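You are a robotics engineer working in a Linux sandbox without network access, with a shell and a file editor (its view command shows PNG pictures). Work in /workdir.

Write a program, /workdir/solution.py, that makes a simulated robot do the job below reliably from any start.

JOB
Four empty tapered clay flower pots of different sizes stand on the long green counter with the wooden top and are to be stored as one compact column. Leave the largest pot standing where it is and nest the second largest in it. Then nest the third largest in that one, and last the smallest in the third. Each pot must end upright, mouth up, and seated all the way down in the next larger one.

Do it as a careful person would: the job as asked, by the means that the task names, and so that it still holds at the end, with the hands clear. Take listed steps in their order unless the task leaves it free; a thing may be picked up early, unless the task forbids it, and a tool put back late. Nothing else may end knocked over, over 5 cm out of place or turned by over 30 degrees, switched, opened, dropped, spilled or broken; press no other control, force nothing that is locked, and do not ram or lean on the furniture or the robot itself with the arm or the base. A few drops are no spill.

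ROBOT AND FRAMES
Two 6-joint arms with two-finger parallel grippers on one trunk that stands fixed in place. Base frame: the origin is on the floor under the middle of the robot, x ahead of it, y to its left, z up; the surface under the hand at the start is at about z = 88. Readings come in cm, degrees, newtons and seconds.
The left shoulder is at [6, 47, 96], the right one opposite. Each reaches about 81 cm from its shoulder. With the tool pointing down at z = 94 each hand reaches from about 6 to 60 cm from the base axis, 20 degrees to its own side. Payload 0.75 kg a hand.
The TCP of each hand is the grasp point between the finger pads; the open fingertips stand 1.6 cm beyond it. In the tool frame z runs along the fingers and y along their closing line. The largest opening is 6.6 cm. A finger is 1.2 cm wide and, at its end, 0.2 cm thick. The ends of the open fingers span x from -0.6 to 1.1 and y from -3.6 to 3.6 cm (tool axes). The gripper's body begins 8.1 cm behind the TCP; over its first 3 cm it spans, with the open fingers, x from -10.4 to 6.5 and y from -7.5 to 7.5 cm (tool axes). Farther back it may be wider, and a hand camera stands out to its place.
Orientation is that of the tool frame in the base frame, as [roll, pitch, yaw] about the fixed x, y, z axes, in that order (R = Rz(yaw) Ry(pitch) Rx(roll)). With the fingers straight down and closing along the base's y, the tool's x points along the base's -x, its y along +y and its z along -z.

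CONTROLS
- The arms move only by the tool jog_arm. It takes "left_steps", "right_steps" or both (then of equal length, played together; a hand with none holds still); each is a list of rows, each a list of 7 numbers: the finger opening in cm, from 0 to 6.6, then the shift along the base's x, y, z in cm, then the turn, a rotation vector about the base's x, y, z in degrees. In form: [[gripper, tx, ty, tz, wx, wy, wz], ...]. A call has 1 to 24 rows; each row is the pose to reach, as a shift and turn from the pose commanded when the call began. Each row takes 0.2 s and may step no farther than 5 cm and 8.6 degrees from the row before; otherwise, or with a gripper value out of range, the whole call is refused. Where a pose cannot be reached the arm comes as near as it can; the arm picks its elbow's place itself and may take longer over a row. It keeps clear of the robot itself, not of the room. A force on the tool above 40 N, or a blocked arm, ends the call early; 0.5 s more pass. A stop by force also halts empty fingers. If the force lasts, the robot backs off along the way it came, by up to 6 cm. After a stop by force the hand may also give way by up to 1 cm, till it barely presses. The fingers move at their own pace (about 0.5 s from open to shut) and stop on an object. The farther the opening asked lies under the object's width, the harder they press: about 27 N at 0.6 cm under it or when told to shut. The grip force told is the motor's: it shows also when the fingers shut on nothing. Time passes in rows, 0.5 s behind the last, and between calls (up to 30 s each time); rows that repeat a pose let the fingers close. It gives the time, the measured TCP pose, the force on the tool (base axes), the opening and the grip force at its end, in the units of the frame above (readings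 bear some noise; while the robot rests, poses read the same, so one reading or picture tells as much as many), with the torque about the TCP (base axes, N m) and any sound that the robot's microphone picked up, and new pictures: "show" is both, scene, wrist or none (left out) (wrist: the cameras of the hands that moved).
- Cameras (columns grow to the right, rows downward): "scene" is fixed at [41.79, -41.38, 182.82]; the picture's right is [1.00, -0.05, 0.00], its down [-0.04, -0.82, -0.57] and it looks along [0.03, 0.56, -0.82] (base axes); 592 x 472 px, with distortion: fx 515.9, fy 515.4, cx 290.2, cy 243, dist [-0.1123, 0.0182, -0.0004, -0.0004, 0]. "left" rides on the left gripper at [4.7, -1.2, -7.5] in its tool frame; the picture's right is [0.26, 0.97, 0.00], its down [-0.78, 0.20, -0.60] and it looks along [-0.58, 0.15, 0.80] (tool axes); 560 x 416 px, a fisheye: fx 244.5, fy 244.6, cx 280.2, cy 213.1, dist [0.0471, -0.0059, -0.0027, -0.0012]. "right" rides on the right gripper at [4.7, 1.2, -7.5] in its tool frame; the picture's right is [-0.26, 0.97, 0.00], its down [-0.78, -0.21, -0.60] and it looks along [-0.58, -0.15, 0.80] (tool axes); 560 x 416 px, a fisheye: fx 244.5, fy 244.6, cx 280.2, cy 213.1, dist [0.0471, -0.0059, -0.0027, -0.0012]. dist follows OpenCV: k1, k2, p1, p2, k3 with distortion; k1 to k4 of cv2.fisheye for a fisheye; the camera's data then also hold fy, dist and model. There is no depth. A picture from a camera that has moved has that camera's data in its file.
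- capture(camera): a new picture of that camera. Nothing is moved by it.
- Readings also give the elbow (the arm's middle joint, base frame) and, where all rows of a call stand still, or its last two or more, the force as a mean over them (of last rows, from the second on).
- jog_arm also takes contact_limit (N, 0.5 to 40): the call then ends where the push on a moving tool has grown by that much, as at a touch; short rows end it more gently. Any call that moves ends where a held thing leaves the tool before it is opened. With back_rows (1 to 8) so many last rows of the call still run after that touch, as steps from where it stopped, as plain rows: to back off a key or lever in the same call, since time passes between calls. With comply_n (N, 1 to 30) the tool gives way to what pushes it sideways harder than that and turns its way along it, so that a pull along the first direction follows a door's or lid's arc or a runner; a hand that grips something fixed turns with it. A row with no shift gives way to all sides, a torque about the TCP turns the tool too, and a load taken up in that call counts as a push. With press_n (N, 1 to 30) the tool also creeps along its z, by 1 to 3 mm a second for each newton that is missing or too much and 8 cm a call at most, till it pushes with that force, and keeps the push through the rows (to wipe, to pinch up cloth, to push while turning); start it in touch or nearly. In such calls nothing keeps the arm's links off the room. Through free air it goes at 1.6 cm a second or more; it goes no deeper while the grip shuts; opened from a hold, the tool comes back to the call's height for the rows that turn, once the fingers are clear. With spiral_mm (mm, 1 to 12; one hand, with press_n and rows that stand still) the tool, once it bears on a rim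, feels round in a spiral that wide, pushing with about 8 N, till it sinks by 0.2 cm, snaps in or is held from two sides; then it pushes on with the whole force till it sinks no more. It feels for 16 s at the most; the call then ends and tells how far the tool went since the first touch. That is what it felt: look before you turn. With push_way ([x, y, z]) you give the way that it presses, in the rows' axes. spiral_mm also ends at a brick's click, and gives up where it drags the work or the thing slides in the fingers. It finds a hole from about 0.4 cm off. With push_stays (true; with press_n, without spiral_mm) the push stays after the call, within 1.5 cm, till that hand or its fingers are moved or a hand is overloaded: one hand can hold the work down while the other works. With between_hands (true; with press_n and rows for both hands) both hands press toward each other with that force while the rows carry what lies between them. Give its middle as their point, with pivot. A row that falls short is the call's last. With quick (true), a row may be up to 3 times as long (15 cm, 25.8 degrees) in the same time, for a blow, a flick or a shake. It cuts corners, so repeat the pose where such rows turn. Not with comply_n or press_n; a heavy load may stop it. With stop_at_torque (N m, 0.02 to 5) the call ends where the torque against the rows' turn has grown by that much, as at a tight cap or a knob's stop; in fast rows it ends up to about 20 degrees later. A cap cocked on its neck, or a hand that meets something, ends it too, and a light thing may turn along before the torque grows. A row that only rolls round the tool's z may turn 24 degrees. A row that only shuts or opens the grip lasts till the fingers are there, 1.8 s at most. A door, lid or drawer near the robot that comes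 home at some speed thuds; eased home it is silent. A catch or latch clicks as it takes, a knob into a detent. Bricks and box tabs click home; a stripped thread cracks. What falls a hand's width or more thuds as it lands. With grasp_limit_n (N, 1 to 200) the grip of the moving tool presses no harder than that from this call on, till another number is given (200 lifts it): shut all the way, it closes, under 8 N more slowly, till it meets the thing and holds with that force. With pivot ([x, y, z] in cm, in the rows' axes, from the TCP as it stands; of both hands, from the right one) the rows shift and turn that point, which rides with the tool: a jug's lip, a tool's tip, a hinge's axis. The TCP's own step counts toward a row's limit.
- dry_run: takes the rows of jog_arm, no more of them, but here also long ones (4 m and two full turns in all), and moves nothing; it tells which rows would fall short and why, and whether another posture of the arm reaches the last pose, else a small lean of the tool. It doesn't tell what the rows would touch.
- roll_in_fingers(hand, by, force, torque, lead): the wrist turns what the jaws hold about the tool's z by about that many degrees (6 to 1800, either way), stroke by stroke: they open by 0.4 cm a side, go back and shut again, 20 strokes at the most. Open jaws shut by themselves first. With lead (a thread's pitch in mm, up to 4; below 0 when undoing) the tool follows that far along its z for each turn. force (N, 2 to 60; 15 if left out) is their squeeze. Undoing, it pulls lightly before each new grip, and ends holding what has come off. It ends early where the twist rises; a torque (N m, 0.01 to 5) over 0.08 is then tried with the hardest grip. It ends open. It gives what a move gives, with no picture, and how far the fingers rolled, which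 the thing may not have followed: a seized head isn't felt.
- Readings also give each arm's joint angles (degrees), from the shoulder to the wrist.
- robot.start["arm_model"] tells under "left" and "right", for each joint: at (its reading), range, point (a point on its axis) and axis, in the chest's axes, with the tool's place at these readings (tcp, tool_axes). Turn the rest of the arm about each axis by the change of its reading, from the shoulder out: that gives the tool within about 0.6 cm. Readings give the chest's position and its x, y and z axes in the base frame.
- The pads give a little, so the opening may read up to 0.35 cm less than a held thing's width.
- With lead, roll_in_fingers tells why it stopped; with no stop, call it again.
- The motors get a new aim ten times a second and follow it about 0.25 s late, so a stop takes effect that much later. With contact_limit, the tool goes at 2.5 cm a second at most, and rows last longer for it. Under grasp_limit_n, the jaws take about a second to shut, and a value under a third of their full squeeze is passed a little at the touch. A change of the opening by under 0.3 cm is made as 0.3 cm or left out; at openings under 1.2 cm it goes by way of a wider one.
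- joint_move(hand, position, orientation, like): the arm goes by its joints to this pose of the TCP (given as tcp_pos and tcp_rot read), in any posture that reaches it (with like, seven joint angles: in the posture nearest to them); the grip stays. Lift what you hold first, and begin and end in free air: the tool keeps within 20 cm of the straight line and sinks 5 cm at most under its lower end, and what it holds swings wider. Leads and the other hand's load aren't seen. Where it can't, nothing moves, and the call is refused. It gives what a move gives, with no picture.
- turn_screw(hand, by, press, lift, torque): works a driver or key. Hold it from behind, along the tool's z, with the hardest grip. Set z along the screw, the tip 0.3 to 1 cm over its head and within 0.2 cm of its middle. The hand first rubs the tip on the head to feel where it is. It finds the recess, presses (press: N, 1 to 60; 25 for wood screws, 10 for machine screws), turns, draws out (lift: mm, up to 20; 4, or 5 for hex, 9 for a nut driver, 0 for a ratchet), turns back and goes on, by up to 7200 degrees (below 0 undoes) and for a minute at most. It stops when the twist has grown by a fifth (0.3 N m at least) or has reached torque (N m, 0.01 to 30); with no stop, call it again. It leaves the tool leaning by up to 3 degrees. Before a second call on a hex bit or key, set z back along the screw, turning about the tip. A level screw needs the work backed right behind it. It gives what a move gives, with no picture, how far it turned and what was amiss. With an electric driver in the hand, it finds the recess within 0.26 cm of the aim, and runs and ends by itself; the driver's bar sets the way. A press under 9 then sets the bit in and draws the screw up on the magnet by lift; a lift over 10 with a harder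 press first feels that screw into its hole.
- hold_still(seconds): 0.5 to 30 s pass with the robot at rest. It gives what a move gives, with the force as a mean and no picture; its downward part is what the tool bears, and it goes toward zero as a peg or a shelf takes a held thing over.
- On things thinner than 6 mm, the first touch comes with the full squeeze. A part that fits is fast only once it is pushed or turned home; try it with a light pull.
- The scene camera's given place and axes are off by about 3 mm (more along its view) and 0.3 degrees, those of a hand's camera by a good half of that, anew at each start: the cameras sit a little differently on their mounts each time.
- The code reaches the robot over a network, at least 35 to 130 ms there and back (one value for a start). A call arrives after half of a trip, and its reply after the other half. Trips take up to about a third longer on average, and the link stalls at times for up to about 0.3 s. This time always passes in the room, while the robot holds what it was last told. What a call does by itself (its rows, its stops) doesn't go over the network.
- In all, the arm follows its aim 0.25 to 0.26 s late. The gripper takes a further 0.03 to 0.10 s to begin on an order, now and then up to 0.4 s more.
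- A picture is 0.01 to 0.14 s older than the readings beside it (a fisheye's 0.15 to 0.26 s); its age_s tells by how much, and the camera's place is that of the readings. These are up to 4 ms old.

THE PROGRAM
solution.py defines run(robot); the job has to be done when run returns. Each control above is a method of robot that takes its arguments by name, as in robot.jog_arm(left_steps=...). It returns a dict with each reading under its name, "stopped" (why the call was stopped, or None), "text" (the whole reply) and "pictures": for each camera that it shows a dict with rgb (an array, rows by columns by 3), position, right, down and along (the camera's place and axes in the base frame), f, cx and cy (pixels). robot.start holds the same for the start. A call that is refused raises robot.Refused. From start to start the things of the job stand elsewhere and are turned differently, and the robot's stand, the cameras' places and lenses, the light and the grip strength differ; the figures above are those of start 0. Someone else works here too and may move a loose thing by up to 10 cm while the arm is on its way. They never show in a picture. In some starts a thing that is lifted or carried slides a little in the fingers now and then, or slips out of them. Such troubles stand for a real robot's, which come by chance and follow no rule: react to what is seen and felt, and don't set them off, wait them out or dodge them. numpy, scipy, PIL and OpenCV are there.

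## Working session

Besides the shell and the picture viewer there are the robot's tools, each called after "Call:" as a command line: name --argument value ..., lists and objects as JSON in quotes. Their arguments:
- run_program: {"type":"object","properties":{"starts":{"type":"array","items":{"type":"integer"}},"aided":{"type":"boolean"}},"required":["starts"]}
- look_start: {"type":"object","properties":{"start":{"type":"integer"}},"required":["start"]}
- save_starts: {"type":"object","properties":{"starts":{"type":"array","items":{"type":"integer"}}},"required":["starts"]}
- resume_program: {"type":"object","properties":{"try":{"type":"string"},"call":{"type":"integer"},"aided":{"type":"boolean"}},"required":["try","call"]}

Start 0 reads:
clock: 0.0
left_tcp_pos: [30.03, 47.01, 116.19]
left_tcp_rot: [-180.0, -0.4, -179.8]
left_contact_force: [-1.1, 0.3, -0.7]
left_ft_torque: [-0.05, -0.03, -0.01]
left_opening: 6.6
left_grip_force: 0.0
left_joint angles: [0.0, -19.0, 0.0, 89.8, 0.0, 109.6, 0.1]
left_elbow: [1.8, 47.0, 126.32]
right_tcp_pos: [29.83, -19.17, 116.56]
right_tcp_rot: [-179.5, -0.3, 180.0]
right_contact_force: [-0.9, -0.8, 0.0]
right_ft_torque: [0.01, 0.0, -0.01]
right_opening: 6.6
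right_grip_force: 0.0
right_joint angles: [49.4, 6.0, 0.0, 61.8, 0.0, 112.8, 49.4]
right_elbow: [11.91, -40.1, 125.21]
chest position: [-0.01, -0.01, 95.99]
chest axes: [[1.0, 0.0, 0.0], [0.0, 1.0, 0.0], [0.0, 0.0, 1.0]]
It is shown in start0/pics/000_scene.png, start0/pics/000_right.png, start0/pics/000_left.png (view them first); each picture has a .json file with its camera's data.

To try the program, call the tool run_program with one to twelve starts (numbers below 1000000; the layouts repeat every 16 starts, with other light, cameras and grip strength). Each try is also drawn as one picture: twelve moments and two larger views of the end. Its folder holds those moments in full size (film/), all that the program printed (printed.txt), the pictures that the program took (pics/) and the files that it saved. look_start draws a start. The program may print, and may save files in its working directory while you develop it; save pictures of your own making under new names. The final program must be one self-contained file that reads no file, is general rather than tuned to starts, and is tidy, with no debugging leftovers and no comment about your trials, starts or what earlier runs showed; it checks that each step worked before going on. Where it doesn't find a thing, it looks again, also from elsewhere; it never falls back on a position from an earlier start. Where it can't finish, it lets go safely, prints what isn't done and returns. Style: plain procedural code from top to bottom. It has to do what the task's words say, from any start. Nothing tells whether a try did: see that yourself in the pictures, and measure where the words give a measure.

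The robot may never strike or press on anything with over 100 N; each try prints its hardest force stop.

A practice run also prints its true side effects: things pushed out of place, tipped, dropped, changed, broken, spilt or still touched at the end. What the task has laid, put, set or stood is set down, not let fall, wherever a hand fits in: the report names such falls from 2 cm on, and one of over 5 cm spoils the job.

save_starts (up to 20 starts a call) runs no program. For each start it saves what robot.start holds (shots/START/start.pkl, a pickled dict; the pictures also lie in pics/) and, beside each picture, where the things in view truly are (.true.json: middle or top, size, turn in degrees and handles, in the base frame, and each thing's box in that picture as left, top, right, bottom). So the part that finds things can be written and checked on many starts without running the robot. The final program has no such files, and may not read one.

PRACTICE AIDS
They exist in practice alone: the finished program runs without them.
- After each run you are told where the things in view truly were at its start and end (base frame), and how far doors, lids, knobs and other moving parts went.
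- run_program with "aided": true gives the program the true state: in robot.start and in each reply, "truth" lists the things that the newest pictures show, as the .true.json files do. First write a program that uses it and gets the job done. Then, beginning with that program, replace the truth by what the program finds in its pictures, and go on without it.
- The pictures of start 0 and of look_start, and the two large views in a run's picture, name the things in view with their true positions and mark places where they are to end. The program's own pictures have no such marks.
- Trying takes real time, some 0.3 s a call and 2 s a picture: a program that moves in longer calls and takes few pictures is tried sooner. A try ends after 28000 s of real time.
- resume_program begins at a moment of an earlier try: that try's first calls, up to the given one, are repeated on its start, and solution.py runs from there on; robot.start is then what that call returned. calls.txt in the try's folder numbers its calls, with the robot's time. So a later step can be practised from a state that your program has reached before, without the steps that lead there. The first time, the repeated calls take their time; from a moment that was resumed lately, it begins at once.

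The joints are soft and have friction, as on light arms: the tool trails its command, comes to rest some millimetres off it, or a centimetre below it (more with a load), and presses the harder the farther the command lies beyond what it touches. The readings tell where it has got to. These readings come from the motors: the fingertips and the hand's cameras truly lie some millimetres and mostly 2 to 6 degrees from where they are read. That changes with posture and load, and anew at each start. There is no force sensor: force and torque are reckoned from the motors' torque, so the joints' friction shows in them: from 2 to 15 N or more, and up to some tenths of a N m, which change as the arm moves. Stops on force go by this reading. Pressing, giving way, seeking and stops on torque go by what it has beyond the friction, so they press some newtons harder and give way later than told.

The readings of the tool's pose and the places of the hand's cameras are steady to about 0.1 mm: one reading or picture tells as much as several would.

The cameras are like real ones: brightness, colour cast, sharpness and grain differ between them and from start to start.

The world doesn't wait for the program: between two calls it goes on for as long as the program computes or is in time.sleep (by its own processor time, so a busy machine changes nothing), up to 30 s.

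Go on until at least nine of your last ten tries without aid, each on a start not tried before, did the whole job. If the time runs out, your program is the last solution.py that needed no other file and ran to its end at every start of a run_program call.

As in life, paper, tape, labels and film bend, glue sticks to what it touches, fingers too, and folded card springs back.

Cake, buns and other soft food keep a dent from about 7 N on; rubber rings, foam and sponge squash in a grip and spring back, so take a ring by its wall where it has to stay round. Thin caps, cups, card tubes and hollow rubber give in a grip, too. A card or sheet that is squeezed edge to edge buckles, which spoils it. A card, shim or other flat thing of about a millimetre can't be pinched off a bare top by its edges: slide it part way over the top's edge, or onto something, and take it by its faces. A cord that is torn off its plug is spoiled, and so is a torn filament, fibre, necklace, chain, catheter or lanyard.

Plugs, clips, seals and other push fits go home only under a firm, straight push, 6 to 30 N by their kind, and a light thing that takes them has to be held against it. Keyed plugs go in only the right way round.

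```bash
cd /workdir; ls -laR . | head -50; cat start0/pics/*.json; nproc; free -g; python3 -c "import cv2, numpy, scipy; print(cv2.__version__, numpy.__version__, scipy.__version__)"; pip list 2>/dev/null | head -60
```

```text
.:
total 16
drwxr-xr-x  4 agent agent 4096 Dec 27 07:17 .
drwxr-xr-x 22 root  root  4096 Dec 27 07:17 ..
drwxr-xr-x  2 agent agent 4096 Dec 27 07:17 pics
drwxr-xr-x  3 agent agent 4096 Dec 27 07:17 start0

./pics:
total 8
drwxr-xr-x 2 agent agent 4096 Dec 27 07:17 .
drwxr-xr-x 4 agent agent 4096 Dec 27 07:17 ..

./start0:
total 12
drwxr-xr-x 3 agent agent 4096 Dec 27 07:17 .
drwxr-xr-x 4 agent agent 4096 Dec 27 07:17 ..
drwxr-xr-x 2 agent agent 4096 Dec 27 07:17 pics

./start0/pics:
total 976
drwxr-xr-x 2 agent agent   4096 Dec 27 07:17 .
drwxr-xr-x 3 agent agent   4096 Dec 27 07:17 ..
-rw-r--r-- 1 agent agent    273 Jan  1  1970 000_left.json
-rw-r--r-- 1 agent agent 291388 Jan  1  1970 000_left.png
-rw-r--r-- 1 agent agent    277 Jan  1  1970 000_right.json
-rw-r--r-- 1 agent agent 306524 Jan  1  1970 000_right.png
-rw-r--r-- 1 agent agent    276 Jan  1  1970 000_scene.json
-rw-r--r-- 1 agent agent 373893 Jan  1  1970 000_scene.png
{"position": [25.26, 45.81, 123.81], "right": [-0.2585, 0.966, 0.0042], "down": [0.7802, 0.2062, 0.5906], "along": [0.5697, 0.1559, -0.8069], "f": 244.5, "cx": 280.2, "cy": 213.1, "fy": 244.6, "dist": [0.0471, -0.0059, -0.0027, -0.0012], "model": "fisheye", "age_s": 0.196}{"position": [25.14, -17.91, 124.01], "right": [0.2558, 0.9666, -0.0092], "down": [0.7802, -0.2009, 0.5924], "along": [0.5708, -0.1588, -0.8055], "f": 244.5, "cx": 280.2, "cy": 213.1, "fy": 244.6, "dist": [0.0471, -0.0059, -0.0027, -0.0012], "model": "fisheye", "age_s": 0.189}{"position": [41.79, -41.38, 182.82], "right": [0.9989, -0.0477, 0.0], "down":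 [-0.0394, -0.8239, -0.5654], "along": [0.027, 0.5647, -0.8248], "f": 515.9, "cx": 290.2, "cy": 243.0, "fy": 515.4, "dist": [-0.1123, 0.0182, -0.0004, -0.0004, 0], "model": "radial", "age_s": 0.015}2
               total        used        free      shared  buff/cache   available
Mem:               3           0           3           0           0           3
Swap:              0           0           0
4.12.0 2.3.5 1.16.1
```

View /workdir/start0/pics/000_scene.png

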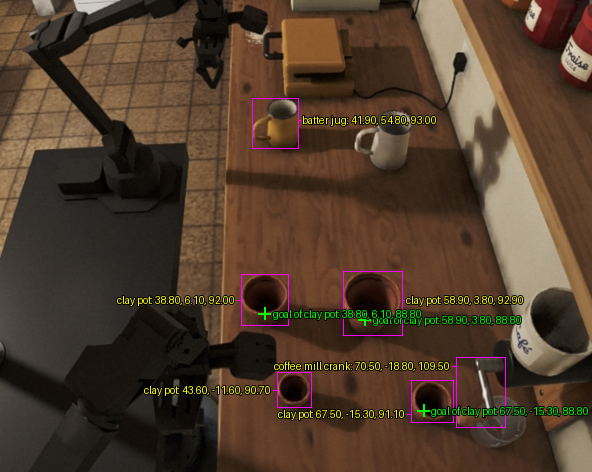

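View /workdir/start0/pics/000_right.png

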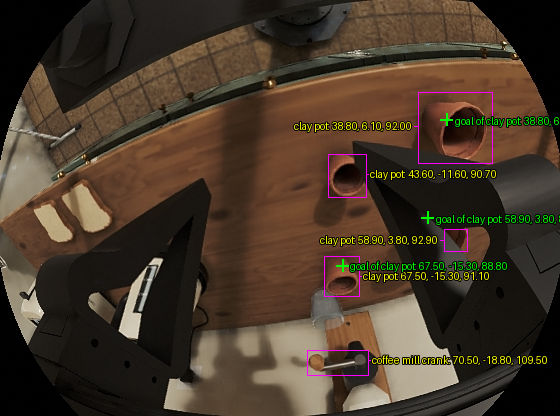

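View /workdir/start0/pics/000_left.png

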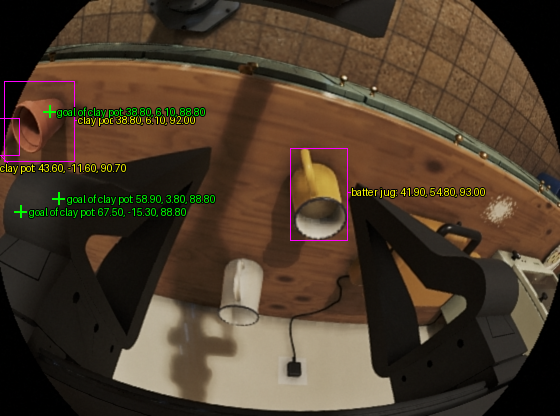

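Call:
save_starts --starts '[0,1,2,3,4,5,6,7,8,9,10,11,12,13,14,15]'

```text
shots/0: start.pkl, pics/000_scene.true.json, pics/000_right.true.json, pics/000_left.true.json
shots/1: start.pkl, pics/000_scene.true.json, pics/000_right.true.json, pics/000_left.true.json
shots/2: start.pkl, pics/000_scene.true.json, pics/000_right.true.json, pics/000_left.true.json
shots/3: start.pkl, pics/000_scene.true.json, pics/000_right.true.json, pics/000_left.true.json
shots/4: start.pkl, pics/000_scene.true.json, pics/000_right.true.json, pics/000_left.true.json
shots/5: start.pkl, pics/000_scene.true.json, pics/000_right.true.json, pics/000_left.true.json
shots/6: start.pkl, pics/000_scene.true.json, pics/000_right.true.json, pics/000_left.true.json
shots/7: start.pkl, pics/000_scene.true.json, pics/000_right.true.json, pics/000_left.true.json
shots/8: start.pkl, pics/000_scene.true.json, pics/000_right.true.json, pics/000_left.true.json
shots/9: start.pkl, pics/000_scene.true.json, pics/000_right.true.json, pics/000_left.true.json
shots/10: start.pkl, pics/000_scene.true.json, pics/000_right.true.json, pics/000_left.true.json
shots/11: start.pkl, pics/000_scene.true.json, pics/000_right.true.json, pics/000_left.true.json
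shots/12: start.pkl, pics/000_scene.true.json, pics/000_right.true.json, pics/000_left.true.json
shots/13: start.pkl, pics/000_scene.true.json, pics/000_right.true.json, pics/000_left.true.json
shots/14: start.pkl, pics/000_scene.true.json, pics/000_right.true.json, pics/000_left.true.json
shots/15: start.pkl, pics/000_scene.true.json, pics/000_right.true.json, pics/000_left.true.json
```

```bash
cd /workdir; python3 -c "
import json, pickle, cv2, numpy as np
ims=[]
for s in range(16):
    d=pickle.load(open(f'shots/{s}/start.pkl','rb'))
    t=json.load(open(f'shots/{s}/pics/000_scene.true.json'))
    print(s, d['pictures']['scene']['position'], d['left_tcp_pos'], d['right_tcp_pos'], d['pictures']['scene']['rgb'].shape)
    ims.append(d['pictures']['scene']['rgb'][:,:,::-1])
import os; os.makedirs('tmp',exist_ok=True)
for k in range(4):
    g=ims[4*k:4*k+4]
    cv2.imwrite(f'tmp/m{k}.png', np.vstack([np.hstack(g[:2]),np.hstack(g[2:])]))
"
```

```text
0 [ 41.79 -41.38 182.82] [30.03, 47.01, 116.19] [29.83, -19.17, 116.56] (472, 592, 3)
1 [ 42.58 -46.   187.48] [30.06, 47.01, 116.36] [29.72, -29.5, 116.7] (472, 592, 3)
2 [-27.07 -80.99 190.93] [30.0, 47.04, 116.35] [26.83, -23.18, 116.65] (472, 592, 3)
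3 [ 39.25 -74.95 158.21] [26.69, 11.45, 116.55] [26.66, -11.5, 116.59] (472, 592, 3)
4 [ 19.43 -63.6  157.6 ] [30.04, 46.99, 116.18] [25.27, -14.26, 116.62] (472, 592, 3)
5 [ 45.47  53.06 170.91] [27.09, 10.45, 116.5] [25.88, -13.02, 116.6] (472, 592, 3)
6 [ 39.59 108.98 193.54] [30.07, 47.04, 116.26] [30.44, -28.72, 116.68] (472, 592, 3)
7 [ 57.56 -49.99 188.74] [30.02, 46.99, 116.25] [27.82, -21.96, 116.66] (472, 592, 3)
8 [-30.69 -25.08 170.2 ] [30.03, 47.07, 116.31] [28.96, -30.22, 116.69] (472, 592, 3)
9 [ 19.41 107.97 170.12] [30.37, 18.21, 116.58] [27.62, -8.96, 116.57] (472, 592, 3)
10 [ 38.2   48.97 174.64] [26.53, 11.78, 116.56] [30.82, -17.54, 116.57] (472, 592, 3)
11 [-1.7000e-01  5.4040e+01  1.8291e+02] [29.99, 47.0, 116.33] [30.41, -18.27, 116.57] (472, 592, 3)
12 [ 54.32  38.56 176.87] [27.11, 10.51, 116.59] [30.04, -46.99, 115.83] (472, 592, 3)
13 [ 28.2   63.82 180.68] [30.02, 46.99, 116.5] [27.45, -22.39, 116.7] (472, 592, 3)
14 [ 47.33 -49.07 176.61] [30.04, 47.02, 116.23] [25.56, -13.73, 116.61] (472, 592, 3)
15 [ 27.76 -69.88 155.59] [30.04, 47.02, 116.02] [25.39, -14.09, 116.57] (472, 592, 3)
```

View /workdir/tmp/m0.png

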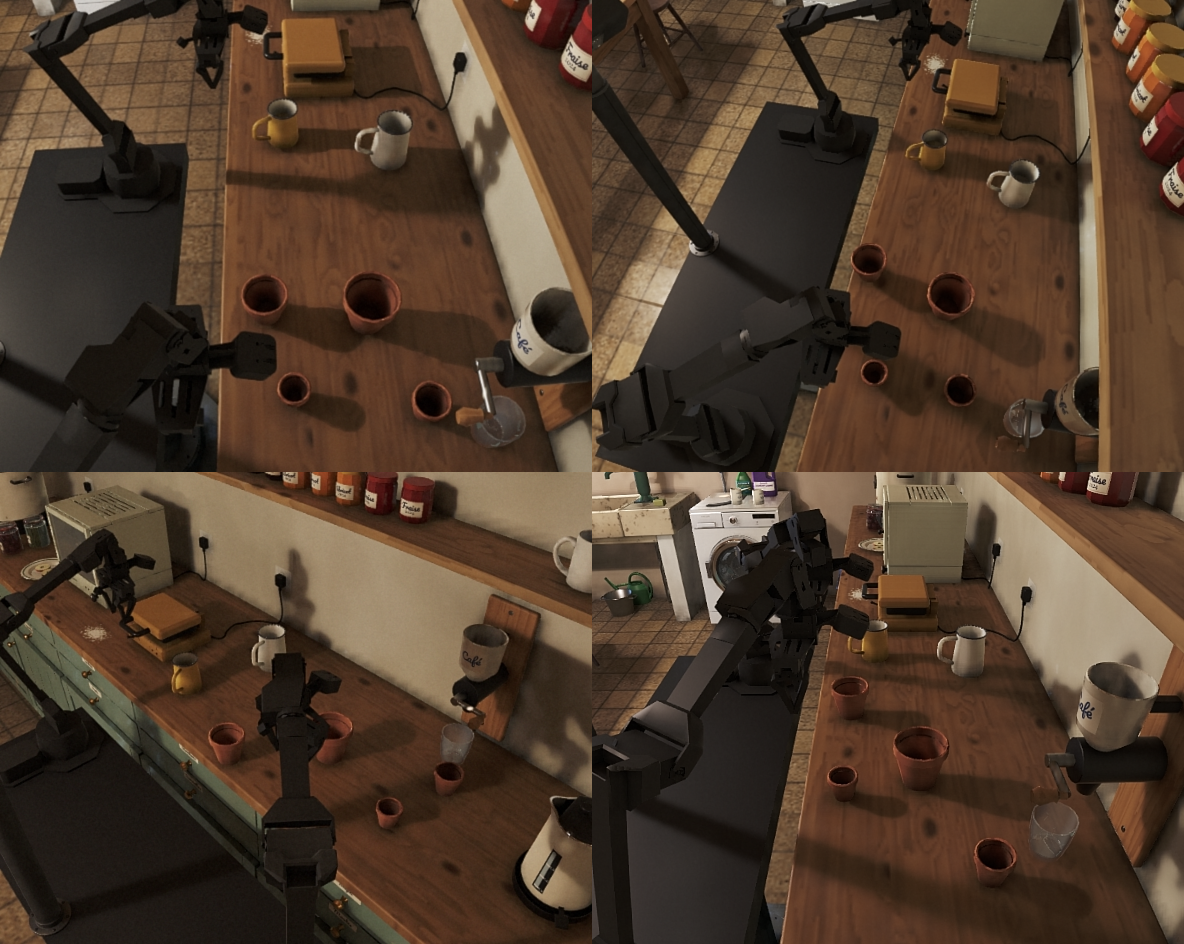

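View /workdir/tmp/m1.png

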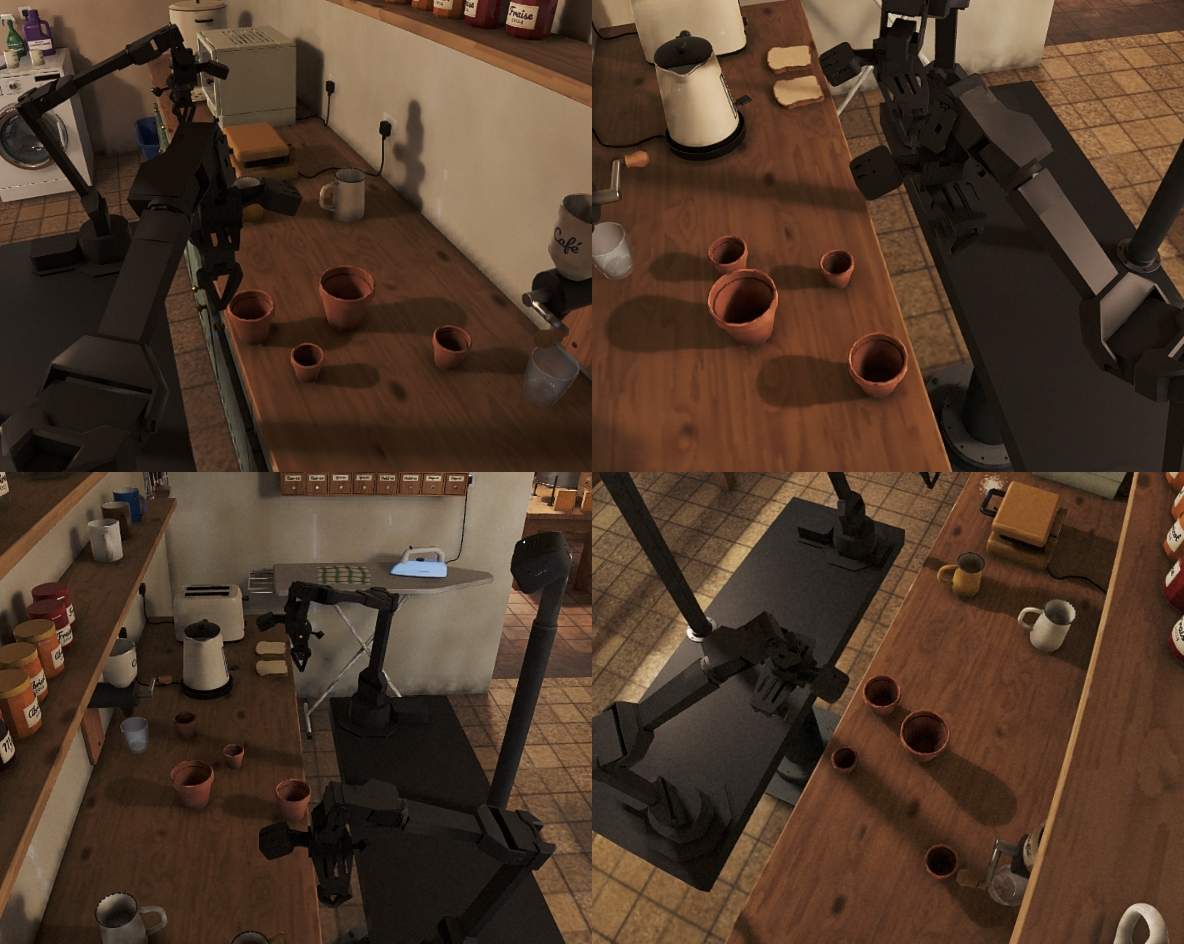

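View /workdir/tmp/m2.png

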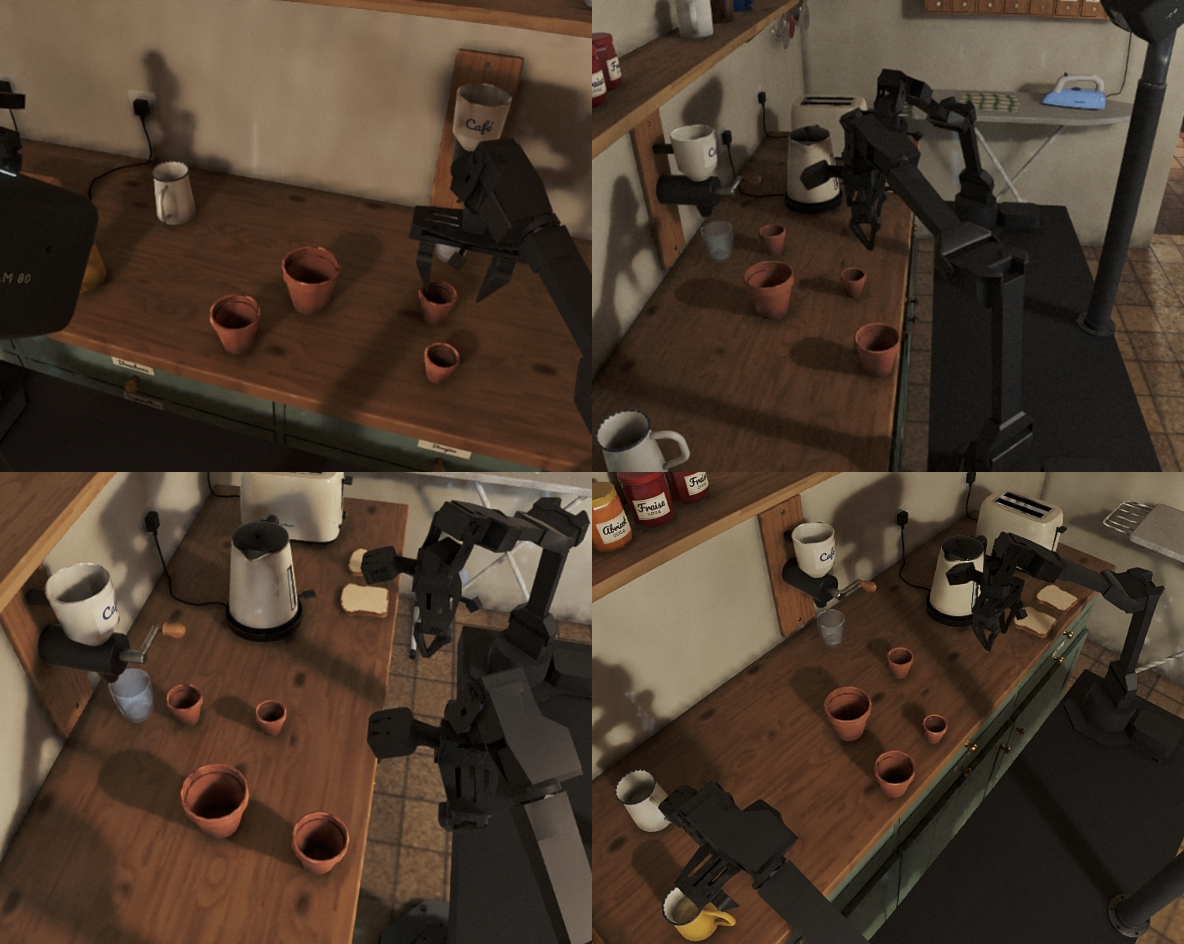

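View /workdir/tmp/m3.png

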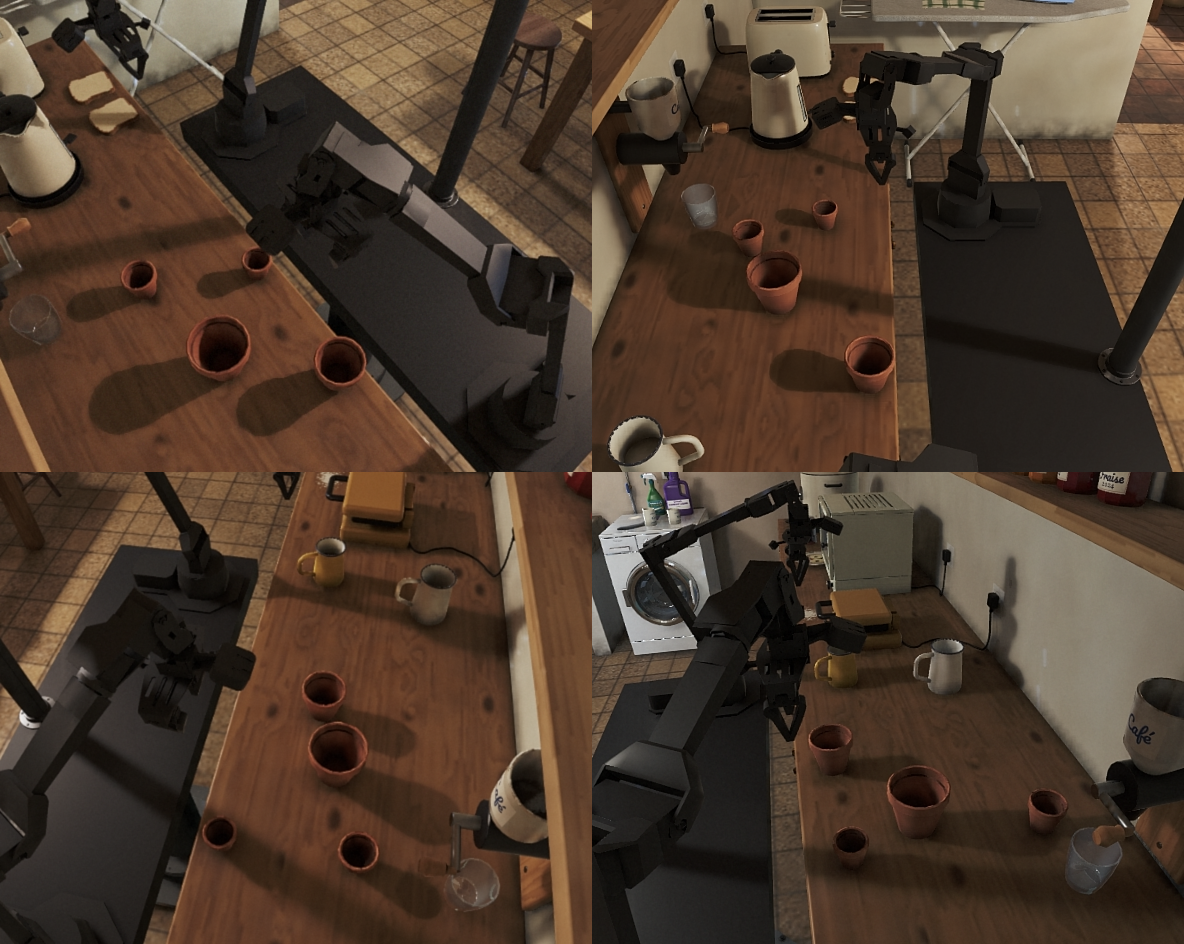

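```bash
cd /workdir; python3 -c "
import json, pickle, cv2, numpy as np
for s in range(16):
    seen={}
    for c in ['scene','left','right']:
        t=json.load(open(f'shots/{s}/pics/000_{c}.true.json'))
        for th in t['things']:
            if 'centre' in th: seen[(th['name'],tuple(th['centre']))]=th
    print('==',s)
    for k,th in sorted(seen.items(), key=lambda kv:(kv[0][0], kv[1].get('size',[0])[0])):
        print('  ',th['name'],th['centre'],th.get('size'),th.get('foot_top_z'))
"
```

```text
== 0
   batter jug [41.9, 54.8, 93.0] [12.7, 7.9, 10.1] [88.0, 98.1]
   clay pot [43.6, -11.6, 90.7] [6.0, 6.0, 5.4] [88.0, 93.4]
   clay pot [67.5, -15.3, 91.1] [7.0, 7.0, 6.3] [88.0, 94.3]
   clay pot [38.8, 6.1, 92.0] [9.0, 9.0, 8.1] [88.0, 96.1]
   clay pot [58.9, 3.8, 92.9] [11.0, 11.0, 9.9] [88.0, 97.9]
   coffee mill crank [70.5, -18.8, 109.5] None None
== 1
   batter jug [36.9, 39.8, 93.0] [12.7, 7.9, 10.1] [88.0, 98.1]
   clay pot [36.6, -26.7, 90.7] [6.0, 6.0, 5.4] [88.0, 93.4]
   clay pot [55.9, -26.6, 91.1] [7.0, 7.0, 6.3] [88.0, 94.3]
   clay pot [29.2, -0.5, 92.0] [9.0, 9.0, 8.1] [88.0, 96.1]
   clay pot [50.3, -6.0, 92.9] [11.0, 11.0, 9.9] [88.0, 97.9]
   coffee mill crank [65.5, -33.8, 109.5] None None
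   cream jug [62.6, 32.6, 94.0] [13.7, 8.8, 12.1] [88.0, 100.1]
   waffle iron [49.5, 67.0, 92.7] [22.0, 19.0, 9.5] [88.0, 97.5]
   waffle iron lid [47.8, 67.0, 98.0] None None
== 2
   batter jug [41.9, 39.8, 93.0] [12.7, 7.9, 10.1] [88.0, 98.1]
   clay pot [47.5, -32.4, 90.7] [6.0, 6.0, 5.4] [88.0, 93.4]
   clay pot [65.6, -35.4, 91.1] [7.0, 7.0, 6.3] [88.0, 94.3]
   clay pot [34.2, 8.9, 92.0] [9.0, 9.0, 8.1] [88.0, 96.1]
   clay pot [53.8, -7.7, 92.9] [11.0, 11.0, 9.9] [88.0, 97.9]
   waffle iron [54.5, 67.0, 92.7] [22.0, 19.0, 9.5] [88.0, 97.5]
   waffle iron lid [52.8, 67.0, 98.0] None None
== 3
   clay pot [32.8, -5.9, 90.7] [6.0, 6.0, 5.4] [88.0, 93.4]
   clay pot [58.7, -25.7, 91.1] [7.0, 7.0, 6.3] [88.0, 94.3]
   clay pot [33.1, 22.0, 92.0] [9.0, 9.0, 8.1] [88.0, 96.1]
   clay pot [48.1, -1.5, 92.9] [11.0, 11.0, 9.9] [88.0, 97.9]
   coffee mill crank [65.6, -23.8, 109.5] None None
== 4
   batter jug [41.9, 44.8, 93.0] [12.7, 7.9, 10.1] [88.0, 98.1]
   clay pot [40.4, -10.9, 90.7] [6.0, 6.0, 5.4] [88.0, 93.4]
   clay pot [66.2, -16.6, 91.1] [7.0, 7.0, 6.3] [88.0, 94.3]
   clay pot [33.7, 1.9, 92.0] [9.0, 9.0, 8.1] [88.0, 96.1]
   clay pot [52.5, 0.2, 92.9] [11.0, 11.0, 9.9] [88.0, 97.9]
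   waffle iron [54.5, 72.0, 92.7] [22.0, 19.0, 9.5] [88.0, 97.5]
   waffle iron lid [52.8, 72.0, 98.0] None None
== 5
   clay pot [38.8, -5.9, 90.7] [6.0, 6.0, 5.4] [88.0, 93.4]
   clay pot [57.0, -12.5, 91.1] [7.0, 7.0, 6.3] [88.0, 94.3]
   clay pot [36.6, 15.0, 92.0] [9.0, 9.0, 8.1] [88.0, 96.1]
   clay pot [54.9, 0.4, 92.9] [11.0, 11.0, 9.9] [88.0, 97.9]
== 6
   batter jug [41.9, 44.8, 93.0] [12.7, 7.9, 10.1] [88.0, 98.1]
   clay pot [49.3, -19.8, 90.7] [6.0, 6.0, 5.4] [88.0, 93.4]
   clay pot [64.3, -35.3, 91.1] [7.0, 7.0, 6.3] [88.0, 94.3]
   clay pot [33.6, 0.7, 92.0] [9.0, 9.0, 8.1] [88.0, 96.1]
   clay pot [59.2, -5.1, 92.9] [11.0, 11.0, 9.9] [88.0, 97.9]
   coffee mill crank [70.5, -28.8, 109.5] None None
   waffle iron [54.5, 72.0, 92.7] [22.0, 19.0, 9.5] [88.0, 97.5]
   waffle iron lid [52.8, 72.0, 98.0] None None
== 7
   batter jug [41.9, 39.8, 93.0] [12.7, 7.9, 10.1] [88.0, 98.1]
   clay pot [36.1, -21.4, 90.7] [6.0, 6.0, 5.4] [88.0, 93.4]
   clay pot [63.9, -33.9, 91.1] [7.0, 7.0, 6.3] [88.0, 94.3]
   clay pot [37.6, -3.9, 92.0] [9.0, 9.0, 8.1] [88.0, 96.1]
   clay pot [50.7, -10.3, 92.9] [11.0, 11.0, 9.9] [88.0, 97.9]
   coffee mill crank [70.5, -33.8, 109.5] None None
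   waffle iron [54.5, 67.0, 92.7] [22.0, 19.0, 9.5] [88.0, 97.5]
   waffle iron lid [52.8, 67.0, 98.0] None None
== 8
   batter jug [36.9, 39.8, 93.0] [12.7, 7.9, 10.1] [88.0, 98.1]
   clay pot [36.1, -31.2, 90.7] [6.0, 6.0, 5.4] [88.0, 93.4]
   clay pot [50.2, -28.8, 91.1] [7.0, 7.0, 6.3] [88.0, 94.3]
   clay pot [32.8, 4.8, 92.0] [9.0, 9.0, 8.1] [88.0, 96.1]
   clay pot [46.6, -5.0, 92.9] [11.0, 11.0, 9.9] [88.0, 97.9]
   coffee mill crank [65.6, -33.8, 109.5] None None
   cream jug [62.6, 32.6, 94.0] [13.7, 8.8, 12.1] [88.0, 100.1]
   waffle iron [49.5, 67.0, 92.7] [22.0, 19.0, 9.5] [88.0, 97.5]
   waffle iron lid [47.8, 67.0, 98.0] None None
== 9
   clay pot [36.5, -1.6, 90.7] [6.0, 6.0, 5.4] [88.0, 93.4]
   clay pot [59.9, -18.3, 91.1] [7.0, 7.0, 6.3] [88.0, 94.3]
   clay pot [28.4, 22.9, 92.0] [9.0, 9.0, 8.1] [88.0, 96.1]
   clay pot [54.0, 6.4, 92.9] [11.0, 11.0, 9.9] [88.0, 97.9]
   coffee mill crank [65.5, -13.8, 109.5] None None
== 10
   clay pot [55.8, -15.9, 90.7] [6.0, 6.0, 5.4] [88.0, 93.4]
   clay pot [72.7, -15.3, 91.1] [7.0, 7.0, 6.3] [88.0, 94.3]
   clay pot [42.0, 9.2, 92.0] [9.0, 9.0, 8.1] [88.0, 96.1]
   clay pot [60.0, 5.7, 92.9] [11.0, 11.0, 9.9] [88.0, 97.9]
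== 11
   batter jug [41.9, 54.8, 93.0] [12.7, 7.9, 10.1] [88.0, 98.1]
   clay pot [35.7, -8.3, 90.7] [6.0, 6.0, 5.4] [88.0, 93.4]
   clay pot [55.6, -20.2, 91.1] [7.0, 7.0, 6.3] [88.0, 94.3]
   clay pot [34.3, 8.6, 92.0] [9.0, 9.0, 8.1] [88.0, 96.1]
   clay pot [52.9, 2.9, 92.9] [11.0, 11.0, 9.9] [88.0, 97.9]
   coffee mill crank [70.6, -18.8, 109.5] None None
== 12
   clay pot [28.7, -6.3, 90.7] [6.0, 6.0, 5.4] [88.0, 93.4]
   clay pot [49.5, -16.7, 91.1] [7.0, 7.0, 6.3] [88.0, 94.3]
   clay pot [29.8, 20.4, 92.0] [9.0, 9.0, 8.1] [88.0, 96.1]
   clay pot [45.0, 6.1, 92.9] [11.0, 11.0, 9.9] [88.0, 97.9]
   coffee mill crank [65.5, -23.8, 109.5] None None
   kettle [55.0, -61.3, 99.4] [21.9, 15.6, 19.6] [89.6, 109.2]
   kettle base [55.0, -58.2, 89.1] [17.9, 17.9, 2.3] [88.0, 90.3]
   kettle lid [55.1, -58.5, 109.5] None None
   kettle switch [45.3, -63.7, 91.8] None None
   slice of bread [32.4, -68.0, 88.7] None None
   slice of bread [32.4, -83.0, 88.7] None None
== 13
   batter jug [36.9, 29.8, 93.0] [12.7, 7.9, 10.1] [88.0, 98.1]
   clay pot [39.9, -38.2, 90.7] [6.0, 6.0, 5.4] [88.0, 93.4]
   clay pot [56.4, -30.0, 91.1] [7.0, 7.0, 6.3] [88.0, 94.3]
   clay pot [29.4, 4.8, 92.0] [9.0, 9.0, 8.1] [88.0, 96.1]
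   clay pot [48.3, -14.5, 92.9] [11.0, 11.0, 9.9] [88.0, 97.9]
   coffee mill crank [65.5, -43.8, 109.5] None None
   waffle iron [49.5, 57.0, 92.7] [22.0, 19.0, 9.5] [88.0, 97.5]
   waffle iron lid [47.8, 57.0, 98.0] None None
== 14
   batter jug [36.9, 49.8, 93.0] [12.7, 7.9, 10.1] [88.0, 98.1]
   clay pot [29.8, -22.5, 90.7] [6.0, 6.0, 5.4] [88.0, 93.4]
   clay pot [54.1, -21.8, 91.1] [7.0, 7.0, 6.3] [88.0, 94.3]
   clay pot [43.5, 9.3, 92.0] [9.0, 9.0, 8.1] [88.0, 96.1]
   clay pot [48.0, -4.6, 92.9] [11.0, 11.0, 9.9] [88.0, 97.9]
   coffee mill crank [65.6, -23.8, 109.5] None None
   cream jug [62.6, 42.6, 94.0] [13.7, 8.8, 12.1] [88.0, 100.1]
   waffle iron [49.5, 77.0, 92.7] [22.0, 19.0, 9.5] [88.0, 97.5]
   waffle iron lid [47.8, 77.0, 98.0] None None
== 15
   batter jug [36.9, 39.8, 93.0] [12.7, 7.9, 10.1] [88.0, 98.1]
   clay pot [32.6, -18.0, 90.7] [6.0, 6.0, 5.4] [88.0, 93.4]
   clay pot [68.2, -17.5, 91.1] [7.0, 7.0, 6.3] [88.0, 94.3]
   clay pot [32.3, 6.8, 92.0] [9.0, 9.0, 8.1] [88.0, 96.1]
   clay pot [45.5, -12.3, 92.9] [11.0, 11.0, 9.9] [88.0, 97.9]
   cream jug [62.6, 32.6, 94.0] [13.7, 8.8, 12.1] [88.0, 100.1]
   waffle iron [49.5, 67.0, 92.7] [22.0, 19.0, 9.5] [88.0, 97.5]
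   waffle iron lid [47.8, 67.0, 98.0] None None
```

```bash
cd /workdir; mkdir -p dev; cat > dev/data.py <<'EOF'
import json, pickle, numpy as np
def start(s): return pickle.load(open(f'/workdir/shots/{s}/start.pkl','rb'))
def things(s):
    seen={}
    for c in ['scene','left','right']:
        t=json.load(open(f'/workdir/shots/{s}/pics/000_{c}.true.json'))
        for th in t['things']:
            if 'centre' in th: seen[(th['name'],tuple(th['centre']))]=th
    return list(seen.values())
def pots(s):
    return sorted([(t['size'][0],t['centre'][0],t['centre'][1]) for t in things(s) if t['name']=='clay pot'],reverse=True)
EOF
cd dev; python3 -c "
from data import *
def tilt(d,z):
    for th in range(0,91):
        t=np.radians(th)
        if np.hypot(d-20*np.sin(t), z+20*np.cos(t)-96)<59.5: return th
    return 99
for s in range(16):
    P=pots(s); out=[]
    for D,x,y in P:
        dl=np.hypot(x-6,y-47); dr=np.hypot(x-6,y+47)
        z=106 if D==11 else 88+.9*D+2
        out.append(f'{D:4.0f}: L {dl:4.0f} ({tilt(dl,z):2d}) R {dr:4.0f} ({tilt(dr,z):2d})')
    print(f'{s:2d}',' | '.join(out))
for s in (0,5,9):
    d=start(s)
    for c in ('left','right'): print(s,c,{k:v for k,v in d['pictures'][c].items() if k in('f','fy','cx','cy','dist')}, d['pictures'][c]['rgb'].shape)
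"
```

```text
 0   11: L   68 (45) R   73 (60) |    9: L   52 ( 0) R   62 (20) |    7: L   88 (99) R   69 (37) |    6: L   70 (38) R   52 ( 0)
 1   11: L   69 (47) R   60 (24) |    9: L   53 ( 0) R   52 ( 0) |    7: L   89 (99) R   54 ( 0) |    6: L   80 (99) R   37 ( 0)
 2   11: L   73 (58) R   62 (28) |    9: L   47 ( 0) R   63 (21) |    7: L  102 (99) R   61 (14) |    6: L   90 (99) R   44 ( 0)
 3   11: L   64 (34) R   62 (28) |    9: L   37 ( 0) R   74 (55) |    7: L   90 (99) R   57 ( 3) |    6: L   59 ( 9) R   49 ( 0)
 4   11: L   66 (39) R   66 (39) |    9: L   53 ( 0) R   56 ( 3) |    7: L   88 (99) R   67 (32) |    6: L   67 (31) R   50 ( 0)
 5   11: L   68 (43) R   68 (44) |    9: L   44 ( 0) R   69 (39) |    7: L   78 (74) R   62 (16) |    6: L   62 (17) R   53 ( 0)
 6   11: L   74 (65) R   68 (43) |    9: L   54 ( 0) R   55 ( 0) |    7: L  101 (99) R   59 (10) |    6: L   80 (99) R   51 ( 0)
 7   11: L   73 (58) R   58 (18) |    9: L   60 (13) R   53 ( 0) |    7: L   99 (99) R   59 (10) |    6: L   75 (55) R   40 ( 0)
 8   11: L   66 (39) R   58 (19) |    9: L   50 ( 0) R   58 ( 9) |    7: L   88 (99) R   48 ( 0) |    6: L   84 (99) R   34 ( 0)
 9   11: L   63 (31) R   72 (55) |    9: L   33 ( 0) R   73 (52) |    7: L   85 (99) R   61 (15) |    6: L   57 ( 4) R   55 ( 0)
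10   11: L   68 (44) R   75 (69) |    9: L   52 ( 0) R   67 (32) |    7: L   91 (99) R   74 (52) |    6: L   80 (99) R   59 ( 7)
11   11: L   64 (34) R   68 (45) |    9: L   48 ( 0) R   62 (20) |    7: L   84 (99) R   56 ( 2) |    6: L   63 (19) R   49 ( 0)
12   11: L   57 (14) R   66 (38) |    9: L   36 ( 0) R   71 (46) |    7: L   77 (66) R   53 ( 0) |    6: L   58 ( 5) R   47 ( 0)
13   11: L   75 (65) R   53 ( 6) |    9: L   48 ( 0) R   57 ( 5) |    7: L   92 (99) R   53 ( 0) |    6: L   92 (99) R   35 ( 0)
14   11: L   67 (40) R   60 (22) |    9: L   53 ( 0) R   68 (34) |    7: L   84 (99) R   54 ( 0) |    6: L   73 (50) R   34 ( 0)
15   11: L   71 (54) R   53 ( 4) |    9: L   48 ( 0) R   60 (13) |    7: L   90 (99) R   69 (36) |    6: L   70 (40) R   39 ( 0)
0 left {'f': 244.5, 'cx': 280.2, 'cy': 213.1, 'fy': 244.6, 'dist': array([ 0.0471, -0.0059, -0.0027, -0.0012])} (416, 560, 3)
0 right {'f': 244.5, 'cx': 280.2, 'cy': 213.1, 'fy': 244.6, 'dist': array([ 0.0471, -0.0059, -0.0027, -0.0012])} (416, 560, 3)
5 left {'f': 244.5, 'cx': 280.2, 'cy': 213.1, 'fy': 244.6, 'dist': array([ 0.0471, -0.0059, -0.0027, -0.0012])} (416, 560, 3)
5 right {'f': 244.5, 'cx': 280.2, 'cy': 213.1, 'fy': 244.6, 'dist': array([ 0.0471, -0.0059, -0.0027, -0.0012])} (416, 560, 3)
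9 left {'f': 244.5, 'cx': 280.2, 'cy': 213.1, 'fy': 244.6, 'dist': array([ 0.0471, -0.0059, -0.0027, -0.0012])} (416, 560, 3)
9 right {'f': 244.5, 'cx': 280.2, 'cy': 213.1, 'fy': 244.6, 'dist': array([ 0.0471, -0.0059, -0.0027, -0.0012])} (416, 560, 3)
```

```bash
cd /workdir; cat > dev/explore_lib.py <<'EOF'
import numpy as np, pickle, time
from scipy.spatial.transform import Rotation as Rot
def pose(r,h): return np.array(r[h+'_tcp_pos']), Rot.from_euler('xyz',r[h+'_tcp_rot'],degrees=True).as_matrix()
def frame(z,y):
    z=np.array(z,float); z/=np.linalg.norm(z); y=np.array(y,float); y-=z*(y@z); y/=np.linalg.norm(y)
    return np.column_stack([np.cross(y,z),y,z])
def go(robot,r,h,p,R,grip,step=4.0,turn=7.0,**kw):
    p0,R0=pose(r,h); d=np.array(p)-p0; w=Rot.from_matrix(R@R0.T).as_rotvec(degrees=True)
    n=int(max(1,np.ceil(np.linalg.norm(d)/step),np.ceil(np.linalg.norm(w)/turn)))
    while n>0:
        k=min(n,24)
        rows=[[grip,*(d*(i+1)/n),*(w*(i+1)/n)] for i in range(k)]
        r=robot.jog_arm(**{h+'_steps':[[float(v) for v in x] for x in rows]},**kw)
        d=d*(1-k/n); w=w*(1-k/n); n-=k
        if r['stopped']: print('STOP',r['stopped']); break
    return r
EOF
cat dev/explore_lib.py > solution.py; cat >> solution.py <<'EOF'
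def run(robot):
    r=robot.start
    print([m for m in dir(robot) if not m.startswith('_')])
    log=[]
    def snap(tag,cams):
        for c in cams:
            x=robot.capture(camera=c)
            log.append((tag,c,x))
        print(tag, r['text'])
    # right hand down, left looks at it from the side
    r=go(robot,r,'right',[36,-5,112],frame([0,0,-1],[0,1,0]),6.6)
    r=go(robot,r,'left',[36,8,116],frame([0,-.85,-.35],[1,0,0]),6.6)
    snap('a',['left','right','scene'])
    r=go(robot,r,'right',[36,-5,112],frame([0,0,-1],[1,0,0]),6.6)
    snap('b',['left','right','scene'])
    r=go(robot,r,'right',[36,-5,112],frame([0,0,-1],[1,0,0]),3.0)
    snap('c',['left','right'])
    r=go(robot,r,'right',[36,-5,112],frame([0,0,-1],[1,0,0]),0.0)
    r=robot.hold_still(seconds=1)
    snap('d',['left','right','scene'])
    print(log[-1][2].keys(), log[-1][2]['text'])
    x=robot.dry_run(right_steps=[[3,20,10,-5,0,0,0]])
    print(x)
    pickle.dump(log,open('log.pkl','wb'))
EOF
```

```text
(no output)
```

Call:
run_program --starts '[0]' --aided true

```text
start 0: the program ran to its end; ended at 11 s after 18 calls; force stops 0; side effects: none; picture: runs/002_start0/film.png
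truly, at the start (base frame, cm): clay pot middle [38.8, 6.1, 92.0], turned 137.0 degrees; clay pot top [58.9, 3.8, 88.5], turned 113.0 degrees; clay pot middle [67.5, -15.3, 91.1], turned -100.0 degrees; clay pot top [38.8, 6.1, 88.5], turned 137.0 degrees; clay pot middle [43.6, -11.6, 90.7], turned -49.0 degrees; clay pot top [67.5, -15.3, 88.5], turned -100.0 degrees; batter jug middle [41.9, 54.8, 93.0], turned 30.0 degrees; coffee mill crank middle [70.5, -18.8, 109.5], turned to 0.0 degrees (shut 0.0, open 360.0); clay pot middle [58.9, 3.8, 92.9], turned 113.0 degrees
truly, at the end (base frame, cm): clay pot middle [38.8, 6.1, 92.0], turned 137.0 degrees; clay pot top [58.9, 3.8, 88.5], turned 113.0 degrees; clay pot middle [67.5, -15.3, 91.1], turned -100.0 degrees; clay pot top [38.8, 6.1, 88.5], turned 137.0 degrees; clay pot middle [43.6, -11.6, 90.7], turned -49.0 degrees; clay pot top [67.5, -15.3, 88.5], turned -100.0 degrees; clay pot middle [58.9, 3.8, 92.9], turned 113.0 degrees; coffee mill crank middle [70.5, -18.8, 109.5], turned to 0.0 degrees (shut 0.0, open 360.0)
truly, parts that move: coffee mill crank turns from 0 (shut) to 360 (open) degrees: 0 at the start, 0 to 0 on the way, 0 at the end; Bougies drawer slides from 0 (shut) to 409 (open) mm: 0 at the start, 0 to 0 on the way, 0 at the end
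roached as far as the arm can: row 2 (row 2: joint 5 at its end (1 is at the shoulder); short by 0.4 cm and 7.0 degrees)
right joints allow a turn about the tool's z of: [100.0, -240.0]
chest position: [-0.01, -0.01, 95.99]
chest axes: [[1.0, 0.0, 0.0], [0.0, 1.0, 0.0], [0.0, 0.0, 1.0]]
d clock: 10.5
left_tcp_pos: [36.0, 8.02, 115.55]
left_tcp_rot: [-179.0, 67.4, 91.3]
left_contact_force: [-7.4, 4.6, -1.8]
left_mean force: [-7.65, 5.28, -2.57]
left_ft_torque: [0.05, -0.12, 0.23]
left_opening: 6.6
left_grip_force: 0.0
left_joint angles: [34.5, 0.9, 0.0, 94.2, 66.1, 56.1, -80.3]
left_elbow: [11.29, 43.42, 125.9]
right_tcp_pos: [34.87, -7.63, 111.19]
right_tcp_rot: [-178.9, 0.1, 159.0]
right_contact_force: [2.6, 2.9, -3.7]
right_mean force: [4.22, 4.45, -0.58]
right_ft_torque: [0.21, -0.08, 0.08]
right_opening: 0.0
right_grip_force: 21.3
right_joint angles: [53.9, 39.7, 0.0, 18.3, -0.5, 123.0, 74.6]
right_elbow: [19.99, -27.81, 115.29]
chest position: [-0.01, -0.01, 95.99]
chest axes: [[1.0, 0.0, 0.0], [0.0, 1.0, 0.0], [0.0, 0.0, 1.0]]
dict_keys(['stopped', 'text', 'taken', 'truth', 'pictures']) taken
{'stopped': None, 'text': 'right hand would fall short: row 1 (row 1: joint 5 at its end (1 is at the shoulder); short by 22.7 cm and 0.0 degrees; no clear posture reaches the last pose from here)', 'right hand would fall short': 'row 1 (row 1: joint 5 at its end (1 is at the shoulder); short by 22.7 cm and 0.0 degrees; no clear posture reaches the last pose from here)', 'truth': [{'name': 'clay pot', 'centre': [38.8, 6.1, 92.0], 'size': [9.0, 9.0, 8.1], 'yaw': 137.0, 'tilt': 0, 'foot_top_z': [88.0, 96.1]}, {'name': 'clay pot', 'top': [58.9, 3.8, 88.5], 'size': [4.6, 4.6], 'yaw': 113.0}, {'name': 'clay pot', 'centre': [67.5, -15.3, 91.1], 'size': [7.0, 7.0, 6.3], 'yaw': -100.0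, 'tilt': 0, 'foot_top_z': [88.0, 94.3]}, {'name': 'clay pot', 'top': [38.8, 6.1, 88.5], 'size': [3.7, 3.7], 'yaw': 137.0}, {'name': 'clay pot', 'centre': [43.6, -11.6, 90.7], 'size': [6.0, 6.0, 5.4], 'yaw': -49.0, 'tilt': 0, 'foot_top_z': [88.0, 93.4]}, {'name': 'clay pot', 'top': [67.5, -15.3, 88.5], 'size': [2.7, 2.7], 'yaw': -100.0}, {'name': 'clay pot', 'centre': [58.9, 3.8, 92.9], 'size': [11.0, 11.0, 9.9], 'yaw': 113.0, 'tilt': 0, 'foot_top_z': [88.0, 97.9]}, {'name': 'coffee mill crank', 'centre': [70.5, -18.8, 109.5], 'handles': [[68.1, -22.5, 109.5]], 'moves': 'turns', 'axis': [1.0, 0.0, 0.0], 'pivot': [74.7, -15.0, 109.5], 'now': 0.0, 'shut_open': [0.0, 360.0]}], 'pictures': {}}
```

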